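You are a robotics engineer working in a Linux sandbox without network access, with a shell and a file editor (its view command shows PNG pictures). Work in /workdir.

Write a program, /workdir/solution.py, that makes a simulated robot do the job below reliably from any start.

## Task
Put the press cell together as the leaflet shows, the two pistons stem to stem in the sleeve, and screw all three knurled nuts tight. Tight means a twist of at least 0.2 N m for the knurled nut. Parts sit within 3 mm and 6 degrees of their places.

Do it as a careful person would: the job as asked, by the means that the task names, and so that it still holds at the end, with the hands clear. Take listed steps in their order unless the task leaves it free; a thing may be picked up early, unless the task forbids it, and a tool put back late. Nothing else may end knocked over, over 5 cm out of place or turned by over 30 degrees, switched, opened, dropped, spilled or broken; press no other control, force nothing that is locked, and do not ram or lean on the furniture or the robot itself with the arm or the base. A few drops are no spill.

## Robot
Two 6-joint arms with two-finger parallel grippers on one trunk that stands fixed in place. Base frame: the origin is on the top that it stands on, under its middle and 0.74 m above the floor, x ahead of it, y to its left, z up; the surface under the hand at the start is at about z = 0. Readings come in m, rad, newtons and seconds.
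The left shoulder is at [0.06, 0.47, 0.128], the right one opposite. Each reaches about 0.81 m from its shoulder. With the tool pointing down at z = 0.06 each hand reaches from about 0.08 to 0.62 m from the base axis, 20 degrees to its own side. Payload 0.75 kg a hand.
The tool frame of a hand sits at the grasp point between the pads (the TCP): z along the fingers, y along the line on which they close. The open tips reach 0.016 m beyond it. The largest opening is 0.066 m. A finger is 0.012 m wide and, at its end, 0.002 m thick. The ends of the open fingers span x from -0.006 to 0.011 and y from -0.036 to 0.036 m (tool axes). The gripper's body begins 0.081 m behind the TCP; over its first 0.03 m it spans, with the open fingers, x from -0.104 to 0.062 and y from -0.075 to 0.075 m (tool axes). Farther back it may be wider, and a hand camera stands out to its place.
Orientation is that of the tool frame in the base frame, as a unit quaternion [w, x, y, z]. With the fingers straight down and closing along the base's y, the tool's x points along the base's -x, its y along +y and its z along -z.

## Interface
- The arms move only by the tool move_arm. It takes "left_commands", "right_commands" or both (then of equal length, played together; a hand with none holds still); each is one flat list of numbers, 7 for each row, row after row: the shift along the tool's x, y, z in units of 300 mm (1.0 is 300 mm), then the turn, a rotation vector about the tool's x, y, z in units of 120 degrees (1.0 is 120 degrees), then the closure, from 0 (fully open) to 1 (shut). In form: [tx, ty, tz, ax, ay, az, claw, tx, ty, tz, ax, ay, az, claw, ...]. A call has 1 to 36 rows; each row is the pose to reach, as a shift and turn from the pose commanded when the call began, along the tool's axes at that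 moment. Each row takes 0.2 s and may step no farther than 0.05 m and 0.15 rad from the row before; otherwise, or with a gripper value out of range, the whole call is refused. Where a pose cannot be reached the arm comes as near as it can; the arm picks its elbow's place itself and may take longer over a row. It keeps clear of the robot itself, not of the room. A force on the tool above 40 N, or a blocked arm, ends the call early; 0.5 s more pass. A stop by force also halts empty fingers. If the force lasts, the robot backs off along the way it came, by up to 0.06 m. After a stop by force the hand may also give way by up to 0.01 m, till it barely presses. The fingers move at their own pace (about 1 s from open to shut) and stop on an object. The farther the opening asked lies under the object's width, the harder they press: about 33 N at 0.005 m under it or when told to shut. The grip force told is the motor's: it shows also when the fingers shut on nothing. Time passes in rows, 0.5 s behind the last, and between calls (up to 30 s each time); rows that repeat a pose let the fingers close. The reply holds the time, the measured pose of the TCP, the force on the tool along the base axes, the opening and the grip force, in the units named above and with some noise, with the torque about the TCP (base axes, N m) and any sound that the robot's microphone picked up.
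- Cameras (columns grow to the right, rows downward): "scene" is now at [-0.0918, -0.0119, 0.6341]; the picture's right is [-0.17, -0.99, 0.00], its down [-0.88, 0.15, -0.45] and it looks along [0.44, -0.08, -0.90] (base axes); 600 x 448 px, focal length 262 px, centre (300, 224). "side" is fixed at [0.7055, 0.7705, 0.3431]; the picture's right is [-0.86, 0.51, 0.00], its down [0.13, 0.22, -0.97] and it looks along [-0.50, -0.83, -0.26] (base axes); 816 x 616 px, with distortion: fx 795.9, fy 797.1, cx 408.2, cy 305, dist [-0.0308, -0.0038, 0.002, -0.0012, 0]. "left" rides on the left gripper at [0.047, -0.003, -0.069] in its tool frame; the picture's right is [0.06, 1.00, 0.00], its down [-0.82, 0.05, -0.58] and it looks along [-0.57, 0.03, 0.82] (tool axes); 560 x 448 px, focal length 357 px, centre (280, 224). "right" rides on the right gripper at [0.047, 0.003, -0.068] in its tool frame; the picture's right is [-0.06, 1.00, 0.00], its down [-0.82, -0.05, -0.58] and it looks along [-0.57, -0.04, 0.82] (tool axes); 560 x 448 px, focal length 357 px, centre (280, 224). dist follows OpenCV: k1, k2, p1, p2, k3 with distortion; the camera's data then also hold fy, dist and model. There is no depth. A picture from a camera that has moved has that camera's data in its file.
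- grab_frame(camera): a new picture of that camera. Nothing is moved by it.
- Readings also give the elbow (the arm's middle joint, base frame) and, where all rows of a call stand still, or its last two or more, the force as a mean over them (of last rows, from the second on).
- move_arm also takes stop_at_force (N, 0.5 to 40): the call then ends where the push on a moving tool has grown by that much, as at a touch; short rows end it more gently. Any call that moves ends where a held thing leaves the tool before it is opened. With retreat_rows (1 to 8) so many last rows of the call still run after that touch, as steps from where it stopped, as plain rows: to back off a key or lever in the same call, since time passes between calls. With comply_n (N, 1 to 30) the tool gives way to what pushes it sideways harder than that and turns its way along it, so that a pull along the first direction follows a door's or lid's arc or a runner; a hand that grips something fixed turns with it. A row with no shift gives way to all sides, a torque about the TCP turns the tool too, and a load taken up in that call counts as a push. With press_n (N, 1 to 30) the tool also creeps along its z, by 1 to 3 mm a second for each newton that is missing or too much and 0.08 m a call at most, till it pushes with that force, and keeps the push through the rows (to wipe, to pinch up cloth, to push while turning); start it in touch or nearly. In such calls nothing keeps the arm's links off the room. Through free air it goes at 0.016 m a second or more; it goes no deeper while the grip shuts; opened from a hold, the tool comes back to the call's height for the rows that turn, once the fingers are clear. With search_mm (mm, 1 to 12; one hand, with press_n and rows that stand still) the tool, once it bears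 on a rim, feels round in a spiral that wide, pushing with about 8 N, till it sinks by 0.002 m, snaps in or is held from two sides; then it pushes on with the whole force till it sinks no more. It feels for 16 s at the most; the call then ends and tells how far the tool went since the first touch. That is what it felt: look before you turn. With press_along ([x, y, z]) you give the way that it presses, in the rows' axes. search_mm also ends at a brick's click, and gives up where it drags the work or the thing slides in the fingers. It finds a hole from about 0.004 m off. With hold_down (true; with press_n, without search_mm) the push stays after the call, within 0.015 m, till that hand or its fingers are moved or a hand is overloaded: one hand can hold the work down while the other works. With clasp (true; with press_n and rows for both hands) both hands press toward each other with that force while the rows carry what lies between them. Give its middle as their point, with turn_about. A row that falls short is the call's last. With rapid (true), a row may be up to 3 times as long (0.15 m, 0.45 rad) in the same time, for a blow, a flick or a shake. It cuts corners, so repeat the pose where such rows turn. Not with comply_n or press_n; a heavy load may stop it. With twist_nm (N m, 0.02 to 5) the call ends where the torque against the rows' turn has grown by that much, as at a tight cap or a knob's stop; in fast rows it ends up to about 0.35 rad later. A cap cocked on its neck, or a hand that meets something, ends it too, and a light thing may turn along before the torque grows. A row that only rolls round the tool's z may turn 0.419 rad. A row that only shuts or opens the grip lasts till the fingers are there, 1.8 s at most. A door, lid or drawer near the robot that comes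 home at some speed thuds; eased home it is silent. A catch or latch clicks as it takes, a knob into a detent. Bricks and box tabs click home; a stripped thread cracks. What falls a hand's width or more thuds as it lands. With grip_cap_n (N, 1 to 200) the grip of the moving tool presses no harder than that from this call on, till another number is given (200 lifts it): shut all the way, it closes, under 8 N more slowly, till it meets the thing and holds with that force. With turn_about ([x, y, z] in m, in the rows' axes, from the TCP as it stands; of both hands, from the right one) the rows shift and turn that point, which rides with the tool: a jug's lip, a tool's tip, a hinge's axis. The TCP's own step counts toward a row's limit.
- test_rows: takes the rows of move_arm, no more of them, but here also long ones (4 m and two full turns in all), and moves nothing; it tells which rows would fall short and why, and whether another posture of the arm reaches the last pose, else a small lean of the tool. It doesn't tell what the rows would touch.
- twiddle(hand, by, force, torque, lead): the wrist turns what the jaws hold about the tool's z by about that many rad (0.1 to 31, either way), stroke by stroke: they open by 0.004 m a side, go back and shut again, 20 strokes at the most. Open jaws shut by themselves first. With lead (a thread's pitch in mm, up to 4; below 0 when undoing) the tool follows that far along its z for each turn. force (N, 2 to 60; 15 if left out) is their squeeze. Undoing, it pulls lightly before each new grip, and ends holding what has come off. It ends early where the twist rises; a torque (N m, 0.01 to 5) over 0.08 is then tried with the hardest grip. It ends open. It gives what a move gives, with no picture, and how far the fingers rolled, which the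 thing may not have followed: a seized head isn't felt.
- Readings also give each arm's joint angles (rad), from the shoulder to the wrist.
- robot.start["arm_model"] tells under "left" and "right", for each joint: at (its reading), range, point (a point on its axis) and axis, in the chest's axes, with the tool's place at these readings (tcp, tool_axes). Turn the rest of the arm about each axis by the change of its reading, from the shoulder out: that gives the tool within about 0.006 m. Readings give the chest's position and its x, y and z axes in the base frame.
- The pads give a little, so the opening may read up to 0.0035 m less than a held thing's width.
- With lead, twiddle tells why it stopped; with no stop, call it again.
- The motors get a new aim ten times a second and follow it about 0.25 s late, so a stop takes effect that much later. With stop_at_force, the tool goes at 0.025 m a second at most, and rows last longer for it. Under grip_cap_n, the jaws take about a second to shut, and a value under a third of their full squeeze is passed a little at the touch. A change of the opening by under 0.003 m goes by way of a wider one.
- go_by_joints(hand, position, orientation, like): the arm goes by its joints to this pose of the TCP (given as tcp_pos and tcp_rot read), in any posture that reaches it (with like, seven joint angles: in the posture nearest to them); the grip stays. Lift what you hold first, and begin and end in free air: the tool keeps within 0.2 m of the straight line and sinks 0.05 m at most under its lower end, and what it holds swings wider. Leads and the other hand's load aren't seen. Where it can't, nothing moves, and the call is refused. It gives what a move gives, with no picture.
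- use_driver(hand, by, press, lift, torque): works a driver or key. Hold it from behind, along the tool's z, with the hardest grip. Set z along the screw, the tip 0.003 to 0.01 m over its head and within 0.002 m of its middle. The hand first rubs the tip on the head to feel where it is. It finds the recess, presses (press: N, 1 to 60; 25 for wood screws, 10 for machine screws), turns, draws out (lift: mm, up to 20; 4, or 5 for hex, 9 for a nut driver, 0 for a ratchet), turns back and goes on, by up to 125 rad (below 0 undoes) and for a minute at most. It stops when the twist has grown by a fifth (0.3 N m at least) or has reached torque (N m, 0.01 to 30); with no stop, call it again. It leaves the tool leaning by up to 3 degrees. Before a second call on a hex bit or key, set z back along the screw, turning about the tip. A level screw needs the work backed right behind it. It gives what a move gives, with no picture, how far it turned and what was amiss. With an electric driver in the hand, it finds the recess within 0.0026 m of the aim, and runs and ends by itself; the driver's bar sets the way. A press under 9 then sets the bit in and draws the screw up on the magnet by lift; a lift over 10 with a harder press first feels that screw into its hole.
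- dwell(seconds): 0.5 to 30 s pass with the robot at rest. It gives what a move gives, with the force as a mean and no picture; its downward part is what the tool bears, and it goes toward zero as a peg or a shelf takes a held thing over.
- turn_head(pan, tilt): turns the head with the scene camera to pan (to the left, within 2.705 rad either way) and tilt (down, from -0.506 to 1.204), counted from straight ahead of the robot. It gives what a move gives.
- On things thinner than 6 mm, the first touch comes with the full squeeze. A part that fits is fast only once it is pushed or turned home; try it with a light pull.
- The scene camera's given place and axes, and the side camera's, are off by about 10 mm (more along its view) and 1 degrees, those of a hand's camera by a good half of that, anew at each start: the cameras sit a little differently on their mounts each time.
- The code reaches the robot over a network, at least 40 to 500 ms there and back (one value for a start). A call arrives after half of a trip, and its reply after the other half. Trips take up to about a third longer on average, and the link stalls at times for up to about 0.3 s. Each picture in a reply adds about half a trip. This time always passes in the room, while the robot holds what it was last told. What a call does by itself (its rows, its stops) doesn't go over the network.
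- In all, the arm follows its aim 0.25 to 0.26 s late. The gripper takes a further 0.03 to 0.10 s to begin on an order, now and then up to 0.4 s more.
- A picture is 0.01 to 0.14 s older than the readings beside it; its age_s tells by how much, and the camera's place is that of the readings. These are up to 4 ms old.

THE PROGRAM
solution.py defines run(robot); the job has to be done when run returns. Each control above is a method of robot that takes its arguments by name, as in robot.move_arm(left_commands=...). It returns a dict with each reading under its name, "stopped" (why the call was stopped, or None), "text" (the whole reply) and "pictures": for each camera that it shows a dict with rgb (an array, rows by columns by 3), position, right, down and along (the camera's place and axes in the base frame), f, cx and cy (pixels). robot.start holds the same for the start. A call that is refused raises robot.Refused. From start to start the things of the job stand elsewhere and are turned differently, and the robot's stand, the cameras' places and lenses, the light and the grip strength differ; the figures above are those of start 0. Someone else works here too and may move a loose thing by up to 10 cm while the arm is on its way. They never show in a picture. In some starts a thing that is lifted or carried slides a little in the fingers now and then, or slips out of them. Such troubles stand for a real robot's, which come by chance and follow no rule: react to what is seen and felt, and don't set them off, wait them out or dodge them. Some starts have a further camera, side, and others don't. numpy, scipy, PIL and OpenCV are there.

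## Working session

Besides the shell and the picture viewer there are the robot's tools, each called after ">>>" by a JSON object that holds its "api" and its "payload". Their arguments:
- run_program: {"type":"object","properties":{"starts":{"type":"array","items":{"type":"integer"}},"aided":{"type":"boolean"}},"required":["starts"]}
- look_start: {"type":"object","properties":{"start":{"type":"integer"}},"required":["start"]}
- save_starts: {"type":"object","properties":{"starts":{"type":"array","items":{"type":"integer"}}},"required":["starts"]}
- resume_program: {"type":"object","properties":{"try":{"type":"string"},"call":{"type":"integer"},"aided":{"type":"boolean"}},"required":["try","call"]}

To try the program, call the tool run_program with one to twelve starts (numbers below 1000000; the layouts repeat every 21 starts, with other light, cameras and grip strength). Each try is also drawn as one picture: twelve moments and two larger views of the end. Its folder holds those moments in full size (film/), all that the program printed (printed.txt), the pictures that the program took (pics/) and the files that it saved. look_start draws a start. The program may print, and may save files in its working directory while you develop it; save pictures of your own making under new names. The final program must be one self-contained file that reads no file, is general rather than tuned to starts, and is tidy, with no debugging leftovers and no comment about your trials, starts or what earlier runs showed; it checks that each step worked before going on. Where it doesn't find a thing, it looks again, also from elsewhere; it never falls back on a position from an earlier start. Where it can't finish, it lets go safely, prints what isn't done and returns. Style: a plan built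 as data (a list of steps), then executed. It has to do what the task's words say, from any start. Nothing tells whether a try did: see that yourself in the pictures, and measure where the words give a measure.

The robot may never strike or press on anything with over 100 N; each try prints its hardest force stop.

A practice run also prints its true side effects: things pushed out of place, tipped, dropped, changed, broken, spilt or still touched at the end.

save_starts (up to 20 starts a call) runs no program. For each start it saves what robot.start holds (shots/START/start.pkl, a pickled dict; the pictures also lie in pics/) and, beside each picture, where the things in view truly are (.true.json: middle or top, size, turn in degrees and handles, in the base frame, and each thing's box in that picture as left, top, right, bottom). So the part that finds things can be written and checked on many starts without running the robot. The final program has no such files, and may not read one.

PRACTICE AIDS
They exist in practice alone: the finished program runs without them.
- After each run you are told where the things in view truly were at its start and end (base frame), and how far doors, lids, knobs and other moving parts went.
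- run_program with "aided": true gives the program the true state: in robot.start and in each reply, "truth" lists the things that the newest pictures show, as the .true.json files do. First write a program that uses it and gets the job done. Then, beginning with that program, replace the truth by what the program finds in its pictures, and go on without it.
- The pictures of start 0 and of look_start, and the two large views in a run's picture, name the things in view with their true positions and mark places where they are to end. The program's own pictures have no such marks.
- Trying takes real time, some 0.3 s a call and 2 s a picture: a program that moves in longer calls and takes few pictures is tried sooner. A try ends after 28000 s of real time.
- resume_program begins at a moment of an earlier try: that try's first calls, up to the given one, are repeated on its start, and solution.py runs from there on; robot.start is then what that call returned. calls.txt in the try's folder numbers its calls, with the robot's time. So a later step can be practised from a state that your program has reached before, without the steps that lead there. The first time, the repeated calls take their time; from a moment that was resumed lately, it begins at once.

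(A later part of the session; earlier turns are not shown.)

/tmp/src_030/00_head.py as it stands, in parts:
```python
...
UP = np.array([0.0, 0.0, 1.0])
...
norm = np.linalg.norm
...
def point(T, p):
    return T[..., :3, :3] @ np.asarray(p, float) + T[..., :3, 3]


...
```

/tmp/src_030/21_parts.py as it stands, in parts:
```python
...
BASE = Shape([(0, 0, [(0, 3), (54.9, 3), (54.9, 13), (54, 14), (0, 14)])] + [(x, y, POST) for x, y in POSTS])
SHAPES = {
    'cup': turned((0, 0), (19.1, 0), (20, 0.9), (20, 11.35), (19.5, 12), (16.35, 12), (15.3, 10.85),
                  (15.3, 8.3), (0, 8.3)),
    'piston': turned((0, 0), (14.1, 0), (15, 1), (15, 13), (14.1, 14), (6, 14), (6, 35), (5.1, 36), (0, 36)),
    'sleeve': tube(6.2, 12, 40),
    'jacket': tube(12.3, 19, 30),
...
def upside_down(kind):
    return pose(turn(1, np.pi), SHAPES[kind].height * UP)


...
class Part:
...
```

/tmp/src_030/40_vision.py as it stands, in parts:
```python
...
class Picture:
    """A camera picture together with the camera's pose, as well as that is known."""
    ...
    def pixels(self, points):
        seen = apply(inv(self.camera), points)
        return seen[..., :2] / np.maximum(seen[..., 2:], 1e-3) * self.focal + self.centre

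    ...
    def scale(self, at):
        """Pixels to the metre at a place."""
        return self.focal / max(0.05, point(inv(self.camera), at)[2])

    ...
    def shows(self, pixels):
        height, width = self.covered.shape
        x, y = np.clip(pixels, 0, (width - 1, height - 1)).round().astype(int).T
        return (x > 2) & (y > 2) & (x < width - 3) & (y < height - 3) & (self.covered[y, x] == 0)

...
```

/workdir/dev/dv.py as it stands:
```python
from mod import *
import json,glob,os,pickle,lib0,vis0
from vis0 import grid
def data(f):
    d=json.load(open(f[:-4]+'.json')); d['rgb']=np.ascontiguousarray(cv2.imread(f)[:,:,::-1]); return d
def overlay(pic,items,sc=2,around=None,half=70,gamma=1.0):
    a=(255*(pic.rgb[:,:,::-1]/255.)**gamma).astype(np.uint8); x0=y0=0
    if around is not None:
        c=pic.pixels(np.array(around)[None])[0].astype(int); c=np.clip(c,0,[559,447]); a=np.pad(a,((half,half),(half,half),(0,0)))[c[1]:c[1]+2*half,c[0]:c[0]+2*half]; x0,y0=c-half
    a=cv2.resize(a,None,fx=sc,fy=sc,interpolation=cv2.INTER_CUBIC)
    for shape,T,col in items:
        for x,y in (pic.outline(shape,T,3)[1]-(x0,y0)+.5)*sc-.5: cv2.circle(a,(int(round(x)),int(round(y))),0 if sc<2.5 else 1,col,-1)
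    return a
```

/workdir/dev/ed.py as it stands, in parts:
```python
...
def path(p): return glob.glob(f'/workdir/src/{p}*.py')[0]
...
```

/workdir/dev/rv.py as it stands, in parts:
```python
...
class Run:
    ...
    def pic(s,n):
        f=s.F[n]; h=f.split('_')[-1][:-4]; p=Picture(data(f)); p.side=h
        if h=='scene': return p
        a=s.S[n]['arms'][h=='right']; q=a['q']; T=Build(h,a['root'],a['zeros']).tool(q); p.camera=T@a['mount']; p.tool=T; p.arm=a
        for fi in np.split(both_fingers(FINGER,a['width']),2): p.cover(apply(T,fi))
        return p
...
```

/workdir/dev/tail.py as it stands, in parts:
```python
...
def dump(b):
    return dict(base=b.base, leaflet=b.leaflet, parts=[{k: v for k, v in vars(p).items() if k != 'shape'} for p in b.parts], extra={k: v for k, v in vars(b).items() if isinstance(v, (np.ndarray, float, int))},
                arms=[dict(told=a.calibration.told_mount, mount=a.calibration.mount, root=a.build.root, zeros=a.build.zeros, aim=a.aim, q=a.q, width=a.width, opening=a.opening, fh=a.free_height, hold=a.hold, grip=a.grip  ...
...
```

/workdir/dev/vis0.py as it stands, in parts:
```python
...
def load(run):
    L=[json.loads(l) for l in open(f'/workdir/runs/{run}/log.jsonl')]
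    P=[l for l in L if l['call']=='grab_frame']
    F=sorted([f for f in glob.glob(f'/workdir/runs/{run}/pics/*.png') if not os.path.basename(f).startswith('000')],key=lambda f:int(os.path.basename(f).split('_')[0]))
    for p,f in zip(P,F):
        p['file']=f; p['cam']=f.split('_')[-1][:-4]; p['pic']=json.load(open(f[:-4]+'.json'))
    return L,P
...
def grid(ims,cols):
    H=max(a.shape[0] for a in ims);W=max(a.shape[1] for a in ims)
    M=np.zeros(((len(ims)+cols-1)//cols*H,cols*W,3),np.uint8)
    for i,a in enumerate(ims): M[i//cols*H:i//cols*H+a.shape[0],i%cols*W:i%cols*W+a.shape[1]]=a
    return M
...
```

```bash
cd /workdir && cat src/80_handling.py src/90_plan.py
```

```text
# ---------------------------------------------------------------- handling the parts

STAYS = np.array([1.2 * MM, 1.2 * MM, 0.8 * MM, 0.005, 0.005, 0.02])    # how far off a thing just seen may be
BASE_STAYS = np.array([0.8 * MM, 0.8 * MM, 0.7 * MM, 0.003, 0.003, 0.008])
BASE_NUDGED = np.array([3 * MM, 3 * MM, 0.7 * MM, 0.003, 0.003, 0.05])
HELD_FAST = np.array([0.6 * MM, 0.4 * MM, 0.6 * MM, 0.01, 0.012, 0.01])
HELD_LOOSELY = np.array([4 * MM, 0.5 * MM, 4 * MM, 0.02, 0.12, 0.02])
PADS = pose(p=TIP - 6 * MM * UP)


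def sight(bench, arm, part, near=False):
    """Measure where a part stands, from close by or from a viewpoint."""
    picture = arm.look()
    picture.solids = bench.solids(but=part)
    if near or bench.in_cell(part.middle):
        fit = picture.track(part.shape, part.pose, STAYS)
    else:
        upright = abs(part.pose[2, 2]) > 0.9 and part.kind != 'plate'
        turns = pose(turn(2, np.array([0] if upright else range(-20, 21, 4)) * DEG), part.middle)
        fit = picture.locate(part.shape, turns @ shifted(part.pose, -part.middle), 20 * MM, ON_TABLE)
    log('sight', part.kind, '%.2f' % fit.score, fit.points, (fit.pose[:3, 3] - part.pose[:3, 3]) * 1e3, Part(part.kind, fit.pose).middle * 1e3, true_of(part.kind, part.middle))  # dev
    if fit.score > SEEN:
        part.pose = fit.pose
    elif not near or len(picture.outline(part.shape, part.pose)[0]) > 100:
        bench.lose(part)
    if not near:
        take_stock(bench, picture)
    if part not in bench.parts:
        raise Trouble(f'the {part.kind} is not where it was seen last')


def check_grip(arm):
    if arm.width < 5 * MM:
        raise Trouble(f'the {arm.part.kind} is not in the fingers')


def check_hold(bench, arm):
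    """See how the part sits in the fingers; the picture."""
    check_grip(arm)
    picture, part = arm.look(), arm.part
    picture.solids = bench.solids(but=part)
    pads, expected = arm.tool @ PADS, arm.tool @ arm.hold
    fit = picture.track(part.shape, expected, HELD_FAST, pads)
    swung = pads @ pose(turn(1, np.arange(-15, 16, 3) * DEG)) @ inv(pads) @ expected
    slid = picture.best_fit(part.shape, expected, HELD_LOOSELY, pads,
                            picture.search(part.shape, swung, 10 * MM, pads[:3, [0, 2]].T, count=6))
    log('hold', part.kind, '%.2f' % fit.score, fit.points, six(inv(pads) @ fit.pose @ inv(expected) @ pads), 'loose %.2f' % slid.score, six(inv(pads) @ slid.pose @ inv(expected) @ pads), 'w %.1f' % (arm.width * 1e3))  # dev
    if slid.score > fit.score + 0.07:
        fit = slid
    if fit.score > SEEN:
        arm.hold = inv(arm.tool) @ fit.pose
    part.pose = arm.tool @ arm.hold
    log('    at', part.middle * 1e3, 'tilt %.1f' % (np.arccos(part.pose[2, 2]) / DEG), true_of(part.kind, part.middle))  # dev
    return picture


def check_base(bench, picture):
    """Measure the base once more, so that it and the hand are known in the same picture."""
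    picture.solids = [(part.shape, part.pose) for part in bench.parts if not part.seated]
    cell, base = bench.cell(), levelled(bench.base)
    fit = picture.best_fit(cell, base, BASE_STAYS, starts=[bench.base])
    log('    base %.2f' % fit.score, fit.points, six(pose(p=-bench.base[:3, 3]) @ fit.pose @ inv(bench.base) @ pose(p=bench.base[:3, 3])), fit.pose[:3, 3] * 1e3, true_of('press cell base', bench.base[:3, 3]))  # dev
    heights = picture.outline(cell, base)[0][:, 2]
    for good, degrees, reach in ((0.7, 8, 8 * MM), (SEEN + 0.05, 36, 35 * MM)):
        if fit.score < good and (heights < 20 * MM).any():      # the studs alone do not tell where it has gone
            turns = pose(turn(2, np.arange(-degrees, degrees + 1, 2) * DEG))
            moved = picture.locate(cell, base @ turns, reach, BASE_NUDGED)
            if merit(moved) > merit(fit) + 12 and moved.score > fit.score + 0.04:
                log('    base moved %.2f' % moved.score, moved.points, six(inv(base) @ moved.pose))  # dev
                fit = moved
    if fit.score > SEEN:
        bench.move_base(fit.pose)
    elif fit.score < SEEN - 0.12 and len(heights) > 150:
        raise Trouble('the base is not where it was seen last')


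def pick(bench, arm, part, grip):
    """Take a part from the table, or from where it sits amiss in the cell, and lift it."""
    in_cell = bench.in_cell(part.middle)
    opening = min(OPEN, grip.width + (SPARE / 2 if in_cell else SPARE))

    def grasp(near=None):
        reach = best_reach(bench.room(arm, without=part), part.kind, part.pose, grip, in_cell, near)
        if reach is None:
            raise Trouble(f'the {part.kind} cannot be gripped as planned')
        return reach

    def before(tool):
        return shifted(tool, (GATE - lowest(part.kind, part.pose)) * UP) if in_cell else tool @ STAND_OFF

    bench.take_turn(arm)
    reach = grasp()
    if not in_cell and bench.go_and_see(arm, part.middle, reach.q):
        sight(bench, arm, part)
        reach = grasp(reach.q)
    bench.travel(arm, arm.build.joints_near(before(reach.tool), reach.q), opening)
    was = part.middle
    if not in_cell:
        sight(bench, arm, part, near=True)
    tool = shifted(reach.tool, part.middle - was)
    arm.glide(before(tool), tool)
    miss = arm.settle(tool, within=(0.6 * MM, 0.6 * MM))
    log('at grasp', miss * 1e3)  # dev
    sight(bench, arm, part, near=True)
    held = inv(arm.tool) @ part.pose
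    arm.fingers(0.0)
    if abs(arm.width - grip.width + 1.5 * MM) > 3.5 * MM:
        arm.fingers(opening)
        arm.glide(before(tool))
        raise Trouble(f'the fingers did not close on the {part.kind} as expected')
    arm.part, arm.hold, arm.grip = part, centred(part.kind, held, grip), grip
    if not part.threaded:
        arm.glide(shifted(arm.tool, (arm.free_height - tool[2, 3] if in_cell else 45 * MM) * UP), stride=20 * MM)
        check_hold(bench, arm)


def centred(kind, held, grip):
    """The pose in the tool frame that a part takes when the fingers close on it."""
    ideal = grip.hold @ inv(symmetries(kind))
    move = to_six(inv(PADS) @ held @ inv(ideal) @ PADS)
    if kind == 'plate':
        move = move[np.argmin(norm(move[:, 3:], axis=1))]
        return PADS @ from_six(move * [1, 0, 1, 0, 1, 0]) @ inv(PADS) @ grip.hold
    axis = held[:3, 2] * [1, 0, 1]
    return pose(swing(held[:3, 2], axis / norm(axis)) @ held[:3, :3], held[:3, 3] * [1, 0, 1])


def bring(bench, arm, at, height, in_cell=False):
    """Carry the part to that height over a pose; the pose, turned as the hand will have it."""
    reach = best_reach(bench.room(arm), arm.part.kind, at, arm.grip._replace(hold=arm.hold), in_cell, arm.q)
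    if reach is None:
        raise Trouble(f'the {arm.part.kind} cannot be placed as it sits in the fingers')
    bench.travel(arm, arm.build.joints_near(shifted(reach.tool, height * UP), reach.q))
    return reach.tool @ arm.hold


def let_go(arm, spare):
    part, arm.part = arm.part, None
    part.pose = arm.tool @ arm.hold
    arm.ease()
    arm.fingers(min(OPEN, arm.grip.width + spare))


def put_down(bench, arm, rest):
    part, rest = arm.part, bring(bench, arm, rest, 45 * MM)
    check_hold(bench, arm)
    arm.glide(shifted(rest, 3 * MM * UP) @ inv(arm.hold))
    arm.settle(shifted(rest, -0.5 * MM * UP) @ inv(arm.hold), within=(3 * MM, 0.5 * MM), tries=2)
    log('put at', six(inv(rest) @ arm.tool @ arm.hold))  # dev
    let_go(arm, SPARE)
    part.pose = shifted(rest, (part.pose[:3, 3] - rest[:3, 3]) * [1, 1, 0])
    arm.look(); log('left at', part.middle * 1e3, true_of(part.kind, part.middle))  # dev
    arm.glide(arm.tool @ STAND_OFF, stride=15 * MM)
    arm.look(); log('left at', part.middle * 1e3, true_of(part.kind, part.middle))  # dev


class Seating:
    """A held part on its way down into its seat."""

    def __init__(self, bench, arm, step):
        self.bench, self.arm, self.part = bench, arm, arm.part
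        self.seat, self.entry, self.gate = step.seat, step.entry, GATE - lowest(step.kind, step.seat)

    @property
    def nose(self):
        """The middle of the end that goes in first, in the part's frame."""
        return point(inv(self.seat), [*self.seat[:2, 3], lowest(self.part.kind, self.seat)])

    def arrive(self):
        base = self.bench.base
        self.seat = inv(base) @ bring(self.bench, self.arm, base @ self.seat, self.gate, in_cell=True)
        self.measure()

    def measure(self):
        check_base(self.bench, check_hold(self.bench, self.arm))

    def above(self, height, spin=0.0):
        """The tool pose that has the part at this height over its seat, turned clockwise by spin."""
        return shifted(self.bench.base @ self.seat @ pose(turn(2, -spin)), height * UP) @ inv(self.arm.hold)

    def approach(self):
        self.arm.glide(self.above(self.gate), self.above(self.entry + 4 * MM))

    @property
    def offset(self):
        return point(self.arm.tool @ self.arm.hold, self.nose) - point(self.bench.base @ self.seat, self.nose)

    def line_up(self):
        self.measure()
        self.arm.settle(self.above(self.entry + 2 * MM), point(self.arm.hold, self.nose), tries=4)
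        log('settled', self.offset * 1e3)  # dev

    def lower(self, height, stride=3 * MM):
        reply = self.arm.glide(self.above(height), stride=stride)
        log('pushed', '%.0f' % (height * 1e3), self.offset * 1e3, reply[f'{self.arm.side}_wrist_force'])  # dev
        return self.offset[2]

    def wiggle(self, height):
        """Push down while going round in a small circle."""
        self.arm.glide(*[shifted(self.above(height), r * MM * flat(k * np.pi / 4))
                         for k, r in enumerate([0.6] * 8 + [1.2] * 8 + [0])])
        log('wiggled', '%.0f' % (height * 1e3), self.offset * 1e3)  # dev
        return self.offset[2]

    def enter(self, depth):
        """Line the part up and push it that deep into its counterpart; whether it goes in."""
        self.line_up()
        enough = max(self.entry - 0.55 * depth, self.entry / 2)
        return self.lower(self.entry - depth, 2 * MM) < enough or self.wiggle(self.entry - depth) < enough


def insert(bench, arm, step):
    """Lower the held part into its seat, and let go once it has entered."""
    seating = Seating(bench, arm, step)
    seating.arrive()
    seating.approach()
    for _ in range(3):
        if seating.enter(8 * MM):
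            break
        arm.glide(seating.above(step.entry + 4 * MM))
    else:
        raise Trouble(f'the {step.kind} does not enter its seat')
    if step.entry > 8 * MM:
        seating.lower(-2 * MM)
    let_go(arm, SPARE / 2)
    arm.rise()


def check_seated(bench, arm, part, step):
    """Look from the side, and if in doubt from elsewhere too, whether a part sits in its seat."""
    amiss = Fit(None)
    for eye, slants in itertools.product(sorted(bench.arms, key=lambda a: a is not arm), ((50, 68), (25, 48))):
        bench.take_turn(eye)
        if not bench.go_and_see(eye, part.middle, slants=np.array(slants) * DEG):
            continue
        picture = eye.look()
        check_base(bench, picture)
        picture.solids = bench.solids(but=part)
        seat = bench.base @ step.seat
        middle = pose(p=Part(part.kind, seat).middle)
        home = picture.track(part.shape, seat, np.array([0.4 * MM] * 3 + [0.008] * 3), middle)
        free = picture.track(part.shape, seat, np.array([3 * MM] * 3 + [0.1, 0.1, 0.01]), middle)
        off = to_six(inv(middle) @ free.pose @ inv(seat) @ middle)
        log('seated?', part.kind, '%.2f' % home.score, home.points, 'free %.2f' % free.score, six(from_six(off)), true_of(part.kind, part.middle), true_of('press cell base', part.middle))  # dev
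        close = off[2] < 1.5 * MM and norm(off[:3]) < 3 * MM and norm(off[3:]) < 3.5 * DEG
        if home.score > max(SEEN, free.score - 0.04) or (free.score > SEEN and close):
            part.pose, part.seated = seat, True
            return
        amiss = max(amiss, free, key=SCORE)
    if amiss.score > SEEN:
        part.pose = amiss.pose
        raise Trouble(f'the {part.kind} sits askew or too high')
    bench.lose(part)
    raise Trouble(f'the {part.kind} is not to be seen in its seat')


# ---------------------------------------------------------------- the plan

# seat: the part's pose on the base; entry: how far above that it meets its counterpart
Step = namedtuple('Step', 'name kind seat entry action')
TRIES = 8


def at_height(z, xy=(0, 0)):
    return pose(p=np.array([*xy, z]) * MM)


PLAN = [
    Step('lower cup, open side up, in the ring', 'cup', at_height(14), 3 * MM, insert),
    Step('lower piston, stem up, in the cup', 'piston', at_height(22), 4 * MM, insert),
    Step('sleeve over the stem', 'sleeve', at_height(36), 22 * MM, insert),
    Step('jacket over the sleeve', 'jacket', at_height(36), 40 * MM, insert),
    Step('upper piston, stem down, in the sleeve', 'piston', at_height(58) @ upside_down('piston'), 18 * MM, insert),
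    Step('upper cup, open side down, on the piston', 'cup', at_height(90) @ upside_down('cup'), 4 * MM, insert),
    Step('top plate over the three posts', 'plate', at_height(102.3), 22 * MM, insert),
] + [Step(f'nut {k + 1} screwed tight', 'nut', at_height(114.3, post), 10 * MM, screw)
     for k, post in enumerate(POSTS)]


def carry_out(bench, step, failed):
    """Bring a part to its seat, by way of the table where need be, and check that it sits there.
    A move that goes wrong is left on the list of failed ones."""
    survey(bench)
    for _ in range(5):
        leg = first_leg(bench, step.kind, step.seat, failed)
        failed.append(leg)
        pick(bench, leg.arm, leg.part, leg.grip)
        if leg.rest is None:
            step.action(bench, leg.arm, step)
            return check_seated(bench, leg.arm, leg.part, step)
        put_down(bench, leg.arm, leg.rest)
        failed.pop()
    raise Trouble(f'the {step.kind} does not come to hand the right way round')


def set_aside(bench, arm):
    """Stand the held part on a free place of the table."""
    kind, grip = arm.part.kind, arm.grip._replace(hold=arm.hold)
    spots = sorted(bench.free_spots(kind), key=lambda spot: norm(spot - bench.base[:3, 3]))
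    for tilt, spot in itertools.product(TILTS[kind][:3], spots):
        for bearing in np.arange(0, 360, 45) * DEG if tilt == 90 or kind == 'plate' else [0]:
            rest = resting(kind, spot, tilt, bearing)
            if best_reach(bench.room(arm), kind, rest, grip):
                return put_down(bench, arm, rest)
    raise Trouble(f'there is no place to put the {kind} down')


def stand_back(bench):
    """Free and empty both hands, and park them."""
    for arm in bench.arms:
        if arm.part and arm.part.threaded:
            let_go(arm, SPARE / 2)
        elif arm.part and arm.width < 5 * MM:
            bench.lose(arm.part)
        arm.rise()
        if arm.part:
            set_aside(bench, arm)
    bench.park(*bench.arms)


def attempt(action, *args):
    """Whether an action goes through; if not, what happened is printed."""
    try:
        action(*args)
    except Trouble as trouble:
        print(f'  {trouble}')
        log('TROUBLE', trouble, [f.name for f in traceback.extract_tb(trouble.__traceback__)][1:])  # dev
        return False
    return True


def recover(bench):
    return any(attempt(stand_back, bench) for _ in range(3))


def achieve(bench, step):
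    """Try a step until it has worked; whether it has."""
    failed = []
    for _ in range(TRIES):
        if attempt(carry_out, bench, step, failed):
            return True
        if not recover(bench):
            break
        if bench.calibrated:
            attempt(follow_base, bench)
    return False


def run(robot):
    bench = Bench(robot)
    attempt(bench.clear_the_view)
    for number, step in enumerate(PLAN):
        print(step.name)
        if not achieve(bench, step):
            print('Not done: ' + '; '.join(left.name for left in PLAN[number:]))
            break
    recover(bench)
    for part in bench.parts:
        if part.threaded and part.twist < TIGHT:
            print(f'Not done: a nut is not tight, the fingers brought up only {part.twist:.2f} N m')
```

```bash
cd /workdir && cat dev/off.py dev/rv.py dev/tail.py dev/e20.py dt.sh; ls runs | tr '\n' ' '; W=220 ./dt.sh 030_start9 'found cup|sight cup|hold cup' | head -20
```

```text
from rv import *
import types,mod
mod.log=lambda *a:print(*a); mod.true_of=lambda *a:''; mod.six=six=lambda T:to_six(T)*np.r_[[1e3]*3,[1/DEG]*3]
np.set_printoptions(precision=2)
_t=open('/workdir/dev/tail.py').read(); exec(_t[_t.index('def restore'):_t.index('def from_truth')])
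def bench_at(r,n):
    b=Bench.__new__(Bench); b.arms=[]; b.table=None; b.head_error=pose(); b.leaflet_margin=.01
    for s in SIDE: a=Arm.__new__(Arm); a.side=s; a.told=Build(s); a.calibration=Calibration(s,pose()); b.arms.append(a)
    restore(b,r.S[n]); return b
from dv import *
KIND={'insulating cup':'cup','cell piston':'piston','pellet sleeve':'sleeve','steel jacket':'jacket','three-armed top plate':'plate','knurled nut':'nut'}
class Run:
    def __init__(s,name):
        s.dir=glob.glob(f'/workdir/runs/{name}*' if '_' not in name else f'/workdir/runs/{name}')[0]; s.S=pickle.load(open(s.dir+'/states.pkl','rb')); s.L={l['n']:l for l in map(json.loads,open(s.dir+'/log.jsonl'))}
        s.F={int(os.path.basename(f).split('_')[0]):f for f in glob.glob(s.dir+'/pics/*.png') if not os.path.basename(f).startswith('000')}
        ns=[l['n'] for l in map(json.loads,open(s.dir+'/log.jsonl')) if l['call']=='grab_frame']; s.F=dict(zip(ns[::-1],[s.F[k] for k in sorted(s.F)[::-1]]))
    def pic(s,n):
        f=s.F[n]; h=f.split('_')[-1][:-4]; p=Picture(data(f)); p.side=h
        if h=='scene': return p
        a=s.S[n]['arms'][h=='right']; q=a['q']; T=Build(h,a['root'],a['zeros']).tool(q); p.camera=T@a['mount']; p.tool=T; p.arm=a
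        for fi in np.split(both_fingers(FINGER,a['width']),2): p.cover(apply(T,fi))
        return p
    def parts(s,n): return [(SHAPES[d['kind']],d['pose']) for d in s.S[n]['parts']]
if __name__=='__main__':
    import sys
    r=Run(sys.argv[1]); ims=[]; sc=float(os.environ.get('SC',1))
    for n in map(int,sys.argv[2:]):
        p=r.pic(n); it=[(sh,T,(0,0,255)) for sh,T in r.parts(n) if point(inv(p.camera),T[:3,3])[2]>.03]+([(BASE,r.S[n]['base'],(0,255,0))] if r.S[n]['base'] is not None else [])
        a=overlay(p,[] if os.environ.get('RAW') else it,sc=sc,gamma=.8); cv2.putText(a,str(n),(4,16),0,.6,(0,255,255)); ims.append(a)
    cv2.imwrite('/workdir/v/a.png',grid(ims,int(os.environ.get('COLS',min(len(ims),max(1,int(3/sc)))))))


# ======================= dev harness
import json, pickle, time, traceback, os
np.set_printoptions(suppress=True, linewidth=200, precision=1)
KIND = {'insulating cup': 'cup', 'cell piston': 'piston', 'pellet sleeve': 'sleeve', 'steel jacket': 'jacket', 'three-armed top plate': 'plate', 'knurled nut': 'nut'}
class Proxy:
    def __init__(s, robot):
        s.r = robot; s.start = robot.start; s.Refused = robot.Refused; s.n = 0; s.f = open('log.jsonl', 'w'); s.truth = robot.start.get('truth'); s.last = robot.start; s.bench = None; s.states = {}
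    def __getattr__(s, name):
        def call(**kw):
            if s.bench is not None: s.states[s.n] = dump(s.bench)
            r = getattr(s.r, name)(**kw); s.n += 1
            if 'left_tcp_pos' in r: s.last = r
            if r.get('truth'): s.truth = r['truth']
            d = {k: v for k, v in r.items() if k not in ('pictures', 'arm_model') and (k != 'text' or name == 'twiddle' or len(kw) > 1 or r.get('stopped'))}
            d.update(n=s.n, call=name, kw={k: (len(v) // 7 if k.endswith('commands') else v) for k, v in kw.items()}, by=[f.name for f in traceback.extract_stack()[-7:-1]])
            s.f.write(json.dumps(d) + '\n'); s.f.flush()
            if r.get('stopped'): log(name, 'STOPPED', r['stopped'])
            return r
        return call
def dump(b):
    return dict(base=b.base, leaflet=b.leaflet, parts=[{k: v for k, v in vars(p).items() if k != 'shape'} for p in b.parts], extra={k: v for k, v in vars(b).items() if isinstance(v, (np.ndarray, float, int))},
                arms=[dict(told=a.calibration.told_mount, mount=a.calibration.mount, root=a.build.root, zeros=a.build.zeros, aim=a.aim, q=a.q, width=a.width, opening=a.opening, fh=a.free_height, hold=a.hold, grip=a.grip and tuple(a.grip), part=b.parts.index(a.part) if a.part else None) for a in b.arms])
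def restore(b, s):
    vars(b).update(s['extra']); b.base, b.leaflet, b.parts = rigid(s['base']), s['leaflet'], []
    for d in s['parts']: b.parts.append(Part(d['kind'], d['pose'])); vars(b.parts[-1]).update(d, pose=rigid(d['pose']))
    for a, d in zip(b.arms, s['arms']):
        c = a.calibration; c.told_mount, c.mount, c.build = d['told'], d['mount'], Build(a.side, d['root'], d['zeros'])
        a.free_height = d.get('fh', 0.0); a.grip = d.get('grip') and Grip(*d['grip'])
        a.aim, a.opening, a.hold, a.part, a.q, a.width = d['aim'], d['opening'], None if d['hold'] is None else rigid(d['hold']), None if d['part'] is None else b.parts[d['part']], d['q'], d['width']
def from_truth(b, th):
    b.leaflet = pose(turn(2, 89 * DEG), [-.17, -.043, 0]) @ pose(p=[0, -.0965, 0])
    for t in th:
        T = pose(turn(2, t.get('yaw', 0) * DEG), [*t['centre'][:2], 0])
        if t['name'] == 'press cell base': b.base = T
        elif t['name'] == 'leaflet': b.leaflet = T @ pose(p=[0, -.0965, 0])
        elif t['name'] in KIND:
            k = KIND[t['name']]
            if k == 'plate': T = T @ pose(p=[0, -.0102, 0])
            b.parts.append(Part(k, T @ upside_down(k) if t['tilt'] > 90 else T))
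def hull(b): b.table = cv2.convexHull((np.array([p.middle[:2] for p in b.parts] + [b.base[:2, 3], (0, .47), (0, -.47), (.16, .47), (.16, -.47)]) / MM).astype(np.float32))
def log(*a):
    with open('dev.txt', 'a') as f: print('[%d %.0fs]' % (PX.n, PX.last['time_s']), *a, file=f)
def true_of(kind, near):
    c = [t for t in PX.truth or [] if KIND.get(t['name'], t['name']) == kind]
    if not c: return None
    t = min(c, key=lambda t: norm(np.array(t['centre']) - near)); return np.array(t['centre']) * 1e3, t['tilt'], t.get('yaw')
def six(T): return to_six(T) * np.r_[[1e3] * 3, [1 / DEG] * 3]
def harness(robot, body, resume=None):
    global PX
    PX = Proxy(robot); b = PX.bench = Bench(PX)
    if resume: restore(b, pickle.load(open(f'/workdir/runs/{resume[0]}/states.pkl', 'rb'))[resume[1]]); PX.n += resume[1]
    try: body(b)
    except Exception: log(traceback.format_exc()); print(traceback.format_exc()[-600:])
    PX.states[PX.n] = dump(b); pickle.dump(PX.states, open('states.pkl', 'wb'))
UPTO = 10
def body(b):
    attempt(b.clear_the_view); rest(b)
def rest(b):
    for st in PLAN[sum(p.seated for p in b.parts):UPTO]:
        log('STEP', st.name, time.strftime('%H:%M:%S'))
        if not achieve(b, st): log('GAVE UP'); print('Not done', st.name); return
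    recover(b); log('END', time.strftime('%H:%M:%S'))
def run(robot): harness(robot, body)
#!/bin/bash
# dt.sh run [grep pattern]
sed -E 's/array\(//g; s/\]\),/]/g; s/ +/ /g; s/\[ /[/g; s/ \]/]/g; s/\. / /g; s/\.\]/]/g' /workdir/runs/$1/dev.txt | grep -E "${2:-.}" | cut -c1-${W:-200}
003_start7 004_start0 005_start0 006_start0 007_start0 007_start14 007_start2 008_start0 009_start0 010_start3 011_start3 012_start1 012_start11 012_start12 012_start19 012_start6 012_start8 013_start3 014_start3 015_start3 016_start3 017_start3 018_start3 019_start3 020_start3 021_start3 022_start3 023_start3 024_start0 024_start1 024_start10 024_start11 024_start2 024_start3 024_start4 024_start5 024_start6 024_start7 024_start8 024_start9 025_start1 025_start4 026_start1 026_start12 026_start4 026_start8 027_start0 027_start10 027_start11 027_start12 027_start13 027_start14 027_start2 027_start5 027_start6 027_start7 027_start8 027_start9 028_start9 029_start0 030_start15 030_start16 030_start17 030_start18 030_start19 030_start20 030_start21 030_start3 030_start33 030_start6 030_start7 030_start9 [55 150s] found cup [-30.8 228.6 7.2] tilt 180 cup-1:0.60/30 ([-22., 228., 6] 0, -16.0)
[68 181s] found cup [190.6 -220.1 6.2] tilt 180 cup-1:0.77/51 ([201., -219., 6] 180, -73.0)
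[73 199s] sight cup 0.70 102 [-0 0.4 0] [190.6 -219.6 6.2] ([201., -219., 6] 180, -73.0)
[75 203s] sight cup 0.70 135 [0.3 -0.1 -0] [190.8 -219.7 6.2] ([201., -219., 6] 180, -73.0)
[78 208s] sight cup 0.91 184 [-0.1 -0.1 -0.3] [190.7 -219.8 5.9] ([201., -219., 6] 180, -73.0)
[81 213s] hold cup 0.89 133 [-0 0.1 0.1 -0 0 -0] loose 0.89 [-0.1 0.1 0.1 -0 0.4 -0] w 38.5
[83 221s] hold cup 0.84 135 [0.1 0 0 -0 -0.1 -0] loose 0.84 [0.3 0 0.1 -0 -2.3 -0] w 38.5
[93 240s] sight cup 0.78 136 [-2.3 -1.1 0.6] [217 -321.1 20.6] ([227., -320., 20] 90, 12.0)
[95 244s] sight cup 0.64 172 [-0.1 0.4 -0.4] [216.9 -320.7 20.1] ([227., -320., 20] 90, 12.0)
[99 251s] sight cup 0.59 185 [0.1 0 -0.2] [217 -320.7 20] ([227., -320., 20] 90, 12.0)
[102 256s] hold cup 0.58 164 [0 -0 -0.1 0.1 0.1 -0.2] loose 0.61 [0.4 0.4 -0.8 0.1 -0.1 -0.2] w 38.9
[106 264s] hold cup 0.82 158 [0.1 0.2 0.1 0 0.3 -0.1] loose 0.83 [0.1 0.2 0.1 0 0.3 -0.1] w 38.9
[108 270s] hold cup 0.85 117 [-0.1 0.1 -0 0 -0.4 -0.1] loose 0.85 [-0.1 0.1 -0 0 -0.5 -0.1] w 38.9
[275 637s] sight cup 0.73 134 [-0.1 0 0.4] [-30.9 228.6 7.6] ([-22., 228., 6] 0, -16.0)
[277 641s] sight cup 0.65 114 [-0.3 -0.5 -0.6] [-31.2 228.1 7] ([-22., 228., 6] 0, -16.0)
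[279 644s] sight cup 0.65 204 [-0.5 0.2 -0.2] [-31.7 228.3 6.8] ([-22., 228., 6] 0, -16.0)
[282 648s] hold cup 0.70 155 [0.3 -0 -0.1 0 -0.3 0] loose 0.71 [0.4 -0 -0.1 0.1 -1.1 0] w 38.9
[284 656s] hold cup 0.56 168 [-0.3 0 0.1 -0.1 -0.1 -0] loose 0.58 [-0.3 -0 0.2 -0.3 -0.1 -0.1] w 38.9
[286 661s] hold cup 0.62 165 [-0 0 0.1 -0 -0.1 -0] loose 0.65 [0.8 -0.3 0.2 -0.5 -4.6 -0.1] w 38.9
[291 674s] hold cup 0.53 149 [0.4 -0.1 -0.6 0 -0.4 0] loose 0.63 [0.2 -0.1 0.1 0.1 -3.9 0] w 38.9
```

```bash
cd /workdir && grep -h "found cup" runs/02[5-9]*/dev.txt runs/030*/dev.txt 2>/dev/null | cut -c1-200 | head -100; ls runs/030_start9 | head
```

```text
[48 134s] found cup [167.8 -75.8   6.1] tilt 0 cup1:0.73/100 cup-1:0.71/50 (array([165., -75.,   6.]), 0, 17.0)
[54 144s] found cup [ 370.2 -298.5    6.2] tilt 180 cup-1:0.77/59 cup1:0.50/50 (array([ 368., -297.,    6.]), 180, -45.0)
[81 237s] found cup [297.2 -62.3   6.2] tilt 180 cup-1:0.81/66 (array([297., -62.,   6.]), 180, -81.0)
[91 253s] found cup [-43.2 -96.2   6.2] tilt 0 cup1:0.69/72 cup-1:0.70/37 (array([-43., -96.,   6.]), 0, 26.0)
[48 140s] found cup [129.5   2.4   6.1] tilt 0 cup1:0.72/97 cup-1:0.73/50 (array([128.,   1.,   6.]), 0, -180.0)
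[57 161s] found cup [ 238.3 -351.4    6.1] tilt 180 cup-1:0.75/63 (array([ 233., -354.,    6.]), 180, -124.0)
[48 132s] found cup [167.8 -75.7   6.1] tilt 0 cup1:0.67/94 cup-1:0.61/40 cup-1:0.51/26 (array([165., -75.,   6.]), 0, 17.0)
[54 141s] found cup [ 370.1 -298.3    6.2] tilt 180 cup-1:0.80/62 (array([ 368., -297.,    6.]), 180, -45.0)
[56 157s] found cup [ 377.8 -246.6    5.9] tilt 180 cup-1:0.85/72 cup1:0.52/58 (array([ 374., -243.,    6.]), 180, -55.0)
[64 174s] found cup [493.3 -33.7   6.2] tilt 0 cup1:0.79/94 cup-1:0.81/55 cup1:0.56/52 jac1:0.56/47 cup1:0.51/43 (array([489., -30.,   6.]), 0, -103.0)
[51 134s] found cup [287.2   2.8   6.2] tilt 180 cup-1:0.77/49 (array([284.,   0.,   6.]), 180, 117.0)
[53 138s] found cup [112.3   6.3   6.2] tilt 0 cup1:0.67/71 cup-1:0.62/32 (array([110.,   5.,   6.]), 0, 88.0)
[54 146s] found cup [224.7 -63.4   6.1] tilt 0 cup1:0.70/81 cup-1:0.72/49 jac1:0.52/38 pis-1:0.62/30 cup-1:0.50/22 (array([219., -64.,   6.]), 0, -45.0)
[56 150s] found cup [ 356.8 -222.4    6.1] tilt 180 cup-1:0.84/65 (array([ 350., -223.,    6.]), 180, -55.0)
[51 138s] found cup [162.3 189.    5.7] tilt 180 cup-1:0.75/48 (array([155., 190.,   6.]), 180, 93.0)
[58 153s] found cup [205.9 -77.6   6. ] tilt 0 cup1:0.77/121 cup-1:0.73/60 cup-1:0.54/33 pis-1:0.53/32 (array([199., -77.,   6.]), 0, -11.0)
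[76 194s] found cup [ 166.3 -154.7    5.9] tilt 0 cup1:0.77/109 cup-1:0.73/54 cup-1:0.52/27 (array([ 160., -154.,    6.]), 0, -7.0)
[46 133s] found cup [129.8   2.4   5.8] tilt 0 cup1:0.68/96 cup-1:0.70/51 (array([128.,   1.,   6.]), 0, -180.0)
[53 150s] found cup [ 238.3 -351.8    5.8] tilt 180 cup-1:0.79/64 cup1:0.50/52 (array([ 233., -354.,    6.]), 180, -124.0)
[77 212s] found cup [61.8 44.5  6.3] tilt 0 cup1:0.65/62 cup-1:0.69/33 (array([61., 43.,  6.]), 0, -179.0)
[45 132s] found cup [ 20.3 138.6   6.1] tilt 0 cup1:0.60/63 jac1:0.55/45 cup-1:0.70/41 (array([ 20., 138.,   6.]), 0, 63.0)
[58 160s] found cup [ 400.  -201.7    6.1] tilt 180 cup-1:0.75/61 (array([ 397., -204.,    6.]), 180, -75.0)
[48 132s] found cup [465.7 110.5   6. ] tilt 0 cup1:0.68/87 cup-1:0.71/46 (array([470., 113.,   6.]), 0, -106.0)
[55 148s] found cup [ 395.8 -223.     6. ] tilt 180 cup-1:0.60/43 (array([ 400., -221.,    6.]), 180, -119.0)
[50 142s] found cup [397.7 131.5   6.4] tilt 0 cup1:0.62/77 (array([402., 130.,   6.]), 0, 133.0)
[55 154s] found cup [ 232.9 -248.8    6.1] tilt 180 cup-1:0.80/63 (array([ 237., -251.,    6.]), 180, -127.0)
[51 141s] found cup [ 195.4 -184.7    6.1] tilt 0 cup1:0.65/64 cup-1:0.64/32 (array([ 202., -184.,    6.]), 0, 34.0)
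[53 145s] found cup [ 326.9 -252.     6. ] tilt 180 cup-1:0.83/64 (array([ 334., -250.,    6.]), 180, -44.0)
[44 116s] found cup [168.1 201.6   6.1] tilt 0 cup1:0.67/91 cup-1:0.67/46 (array([171., 199.,   6.]), 0, 61.0)
[51 131s] found cup [ 202.4 -149.5    6.2] tilt 180 cup-1:0.79/65 (array([ 202., -153.,    6.]), 180, -49.0)
[65 192s] found cup [ 376.3 -246.1    5.9] tilt 180 cup-1:0.84/74 cup1:0.51/55 (array([ 374., -243.,    6.]), 180, -55.0)
[71 202s] found cup [492.4 -33.6   5.7] tilt 0 cup1:0.83/118 cup-1:0.82/66 cup-1:0.53/28 pis-1:0.50/26 (array([489., -30.,   6.]), 0, -103.0)
[48 138s] found cup [-31.2 229.2   6.1] tilt 0 cup1:0.59/55 cup-1:0.66/31 cup0:0.54/23 (array([-22., 228.,   6.]), 0, -16.0)
[59 166s] found cup [ 191.1 -218.7    6.2] tilt 180 cup-1:0.78/59 (array([ 201., -219.,    6.]), 180, -73.0)
[64 170s] found cup [ 66.4 118.7   6.1] tilt 180 cup-1:0.74/56 (array([ 69., 121.,   6.]), 180, 119.0)
[75 198s] found cup [ -32.1 -141.7    6.3] tilt 0 cup1:0.71/78 cup-1:0.74/41 (array([ -26., -142.,    6.]), 0, -2.0)
[56 135s] found cup [239.4  27.    6.1] tilt 0 cup1:0.66/67 cup-1:0.69/38 (array([244.,  28.,   6.]), 0, -71.0)
[59 144s] found cup [ 322.5 -194.     6.5] tilt 180 cup-1:0.62/30 (array([ 328., -192.,    6.]), 180, -29.0)
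[55 142s] found cup [ 295.3 -115.8    5.9] tilt 180 cup-1:0.67/39 (array([ 302., -113.,    6.]), 180, 108.0)
[61 153s] found cup [ 134.4 -359.7    6. ] tilt 0 cup1:0.57/61 cup-1:0.63/34 pis-0:0.53/22 (array([ 145., -357.,    6.]), 0, 114.0)
[83 210s] found cup [  69.8 -338.2    6.1] tilt 0 cup1:0.59/47 jac1:0.53/34 cup-1:0.65/32 (array([  79., -336.,    6.]), 0, 116.0)
[58 146s] found cup [ 330.8 -102.7    6. ] tilt 0 cup1:0.68/85 cup-1:0.74/60 (array([ 330., -103.,    6.]), 0, -47.0)
[68 164s] found cup [ 153.6 -195.2    6.5] tilt 180 cup-1:0.69/44 (array([ 152., -195.,    6.]), 180, -33.0)
[61 154s] found cup [ 137.5 -132.6    6.1] tilt 0 cup1:0.66/79 cup-1:0.59/39 (array([ 137., -136.,    6.]), 0, 49.0)
[63 158s] found cup [ 299.5 -188.8    6.2] tilt 180 cup-1:0.79/62 (array([ 298., -194.,    6.]), 180, -28.0)
[60 145s] found cup [462.8 185.8   6.1] tilt 0 cup1:0.64/88 cup-1:0.61/40 (array([467., 182.,   6.]), 0, 71.0)
[69 164s] found cup [ 266.8 -292.2    6.1] tilt 180 cup-1:0.76/45 (array([ 267., -295.,    6.]), 180, -97.0)
[66 147s] found cup [111.4   5.5   6. ] tilt 0 cup1:0.69/76 cup-1:0.74/46 cup1:0.52/42 (array([110.,   5.,   6.]), 0, 88.0)
[68 150s] found cup [286.6   2.3   6. ] tilt 180 cup-1:0.83/61 (array([284.,   0.,   6.]), 180, 117.0)
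[61 158s] found cup [224.3  79.    6. ] tilt 0 cup1:0.62/67 cup-1:0.70/41 (array([231.,  80.,   6.]), 0, 35.0)
[68 175s] found cup [ 339.1 -137.4    6.7] tilt 180 cup-1:0.71/53 (array([ 346., -136.,    6.]), 180, -53.0)
[67 167s] found cup [129.7   1.9   6.1] tilt 0 cup1:0.66/86 cup-1:0.66/45 (array([128.,   1.,   6.]), 0, -180.0)
[74 185s] found cup [ 238.  -351.3    6.1] tilt 180 cup-1:0.79/61 cup1:0.50/47 (array([ 233., -354.,    6.]), 180, -124.0)
[48 130s] found cup [272.8 114.8   6.1] tilt 0 cup1:0.70/104 cup-1:0.66/51 (array([268., 123.,   6.]), 0, 23.0)
[57 150s] found cup [ 403.3 -206.1    6.1] tilt 180 cup-1:0.70/57 (array([ 405., -195.,    6.]), 180, -30.0)
[56 130s] found cup [167.5 201.9   5.9] tilt 0 cup1:0.72/114 cup-1:0.71/51 (array([171., 199.,   6.]), 0, 61.0)
[63 145s] found cup [ 202.1 -149.1    6.1] tilt 180 cup-1:0.79/66 (array([ 202., -153.,    6.]), 180, -49.0)
[55 150s] found cup [-30.8 228.6   7.2] tilt 180 cup-1:0.60/30 (array([-22., 228.,   6.]), 0, -16.0)
[68 181s] found cup [ 190.6 -220.1    6.2] tilt 180 cup-1:0.77/51 (array([ 201., -219.,    6.]), 180, -73.0)
[523 1178s] found cup [216.3 -13.2   6. ] tilt 180 cup-1:0.72/32 (array([226., -12.,   6.]), 180, -85.0)
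calls.txt
dev.txt
film
film.png
log.jsonl
pics
printed.txt
solution.py
states.pkl
```

```bash
cd /workdir/dev && cat > cups.py <<'E'
from off import *
import re
out=[]
for d in sorted(glob.glob('/workdir/runs/02[5-7]_*')+glob.glob('/workdir/runs/030_*')):
    name=os.path.basename(d)
    if not os.path.exists(d+'/dev.txt'): continue
    r=Run(name)
    for line in open(d+'/dev.txt'):
        m=re.match(r'\[(\d+) \d+s\] (found cup|sight cup|seated\? cup|hold cup)',line)
        if not m: continue
        n=int(m.group(1))
        if n not in r.F or n not in r.S: continue
        tr=[t for t in r.L[n].get('truth',[]) if t['name']=='insulating cup']
        p=r.pic(n)
        for dd in r.S[n]['parts']:
            if dd['kind']!='cup': continue
            mid=Part('cup',dd['pose']).middle
            c=[t for t in tr if norm(np.array(t['centre'])-mid)<.025]
            px=p.pixels(mid[None])
            if not c or not p.shows(px)[0] or norm(mid-p.camera[:3,3])>.25: continue
            out.append(dict(run=name,n=n,what=m.group(2),pose=dd['pose'],tilt=c[0]['tilt'],dist=norm(mid-p.camera[:3,3]),z=mid[2],seated=dd['seated'],nseated=sum(x['seated'] for x in r.S[n]['parts'])))
pickle.dump(out,open('/tmp/cups.pkl','wb'))
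print(len(out),Counter((o['what'],round(o['tilt']/90)*90) for o in out))
E
timeout 500 python3 cups.py
```

```text
566 Counter({('hold cup', 0): 188, ('sight cup', 0): 108, ('hold cup', 180): 84, ('sight cup', 180): 82, ('found cup', 0): 30, ('found cup', 180): 28, ('seated? cup', 180): 28, ('seated? cup', 0): 8, ('sight cup', 90): 6, ('hold cup', 90): 4})
```

```bash
cd /workdir/dev && cat > cups2.py <<'E'
from off import *
C=pickle.load(open('/tmp/cups.pkl','rb'))
runs={}
D=[]
for o in C:
    if o['run'] not in runs: runs={o['run']:Run(o['run'])}
    r=runs[o['run']]; p=r.pic(o['n'])
    T=o['pose']
    if abs(T[2,2])<.9 or 20<o['tilt']<160: continue
    if T[2,2]<0: T=T@upside_down('cup')
    S=r.S[o['n']]
    solids=[(d['kind'],d['pose']) for d in S['parts'] if norm(d['pose']-o['pose'])>1e-9]
    D.append(dict(o,T=T,rgb=p.rgb,camera=p.camera,covered=p.covered,f=p.focal,c=p.centre,solids=solids,base=S['base']))
pickle.dump(D,open('/tmp/cups2.pkl','wb')); print(len(D))
E
timeout 500 python3 cups2.py; cat > cups3.py <<'E'
from off import *
D=pickle.load(open('/tmp/cups2.pkl','rb'))
def pic(d):
    c=d['camera']; p=Picture(dict(rgb=d['rgb'],f=d['f'],cx=d['c'][0]+.5,cy=d['c'][1]+.5,right=c[:3,0],down=c[:3,1],along=c[:3,2],position=c[:3,3])); p.covered=d['covered']
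    p.solids=[(SHAPES[k],T) for k,T in d['solids']]+[(BASE,d['base'])]
    return p
def tile(d,txt='',size=160):
    p=pic(d); T=d['T']; c=p.pixels(point(T,.006*UP)[None])[0]; s=p.scale(T[:3,3])*.027
    M=np.array([[size/2/s,0,size/2-c[0]*size/2/s],[0,size/2/s,size/2-c[1]*size/2/s]])
    a=cv2.warpAffine(np.ascontiguousarray(p.rgb[...,::-1]),M,(size,size),flags=cv2.INTER_CUBIC)
    cv2.putText(a,'%s %d'%(d['run'][1:3]+'_'+d['run'][9:],d['n']),(2,11),0,.38,(0,0,255)); cv2.putText(a,'%d %s'%(d['tilt'],txt),(2,size-4),0,.38,(0,0,255)); return a
if __name__=='__main__':
    S=[d for d in D if d['what']=='found cup' or d['what']=='sight cup' and d['dist']>.13]
    S=[d for d in S if d['run'].startswith('030')]
    print(len(S))
    cv2.imwrite('/workdir/v/a.png',grid([tile(d) for d in S[:54]],9))
E
timeout 200 python3 cups3.py
```

```text
556
84
```

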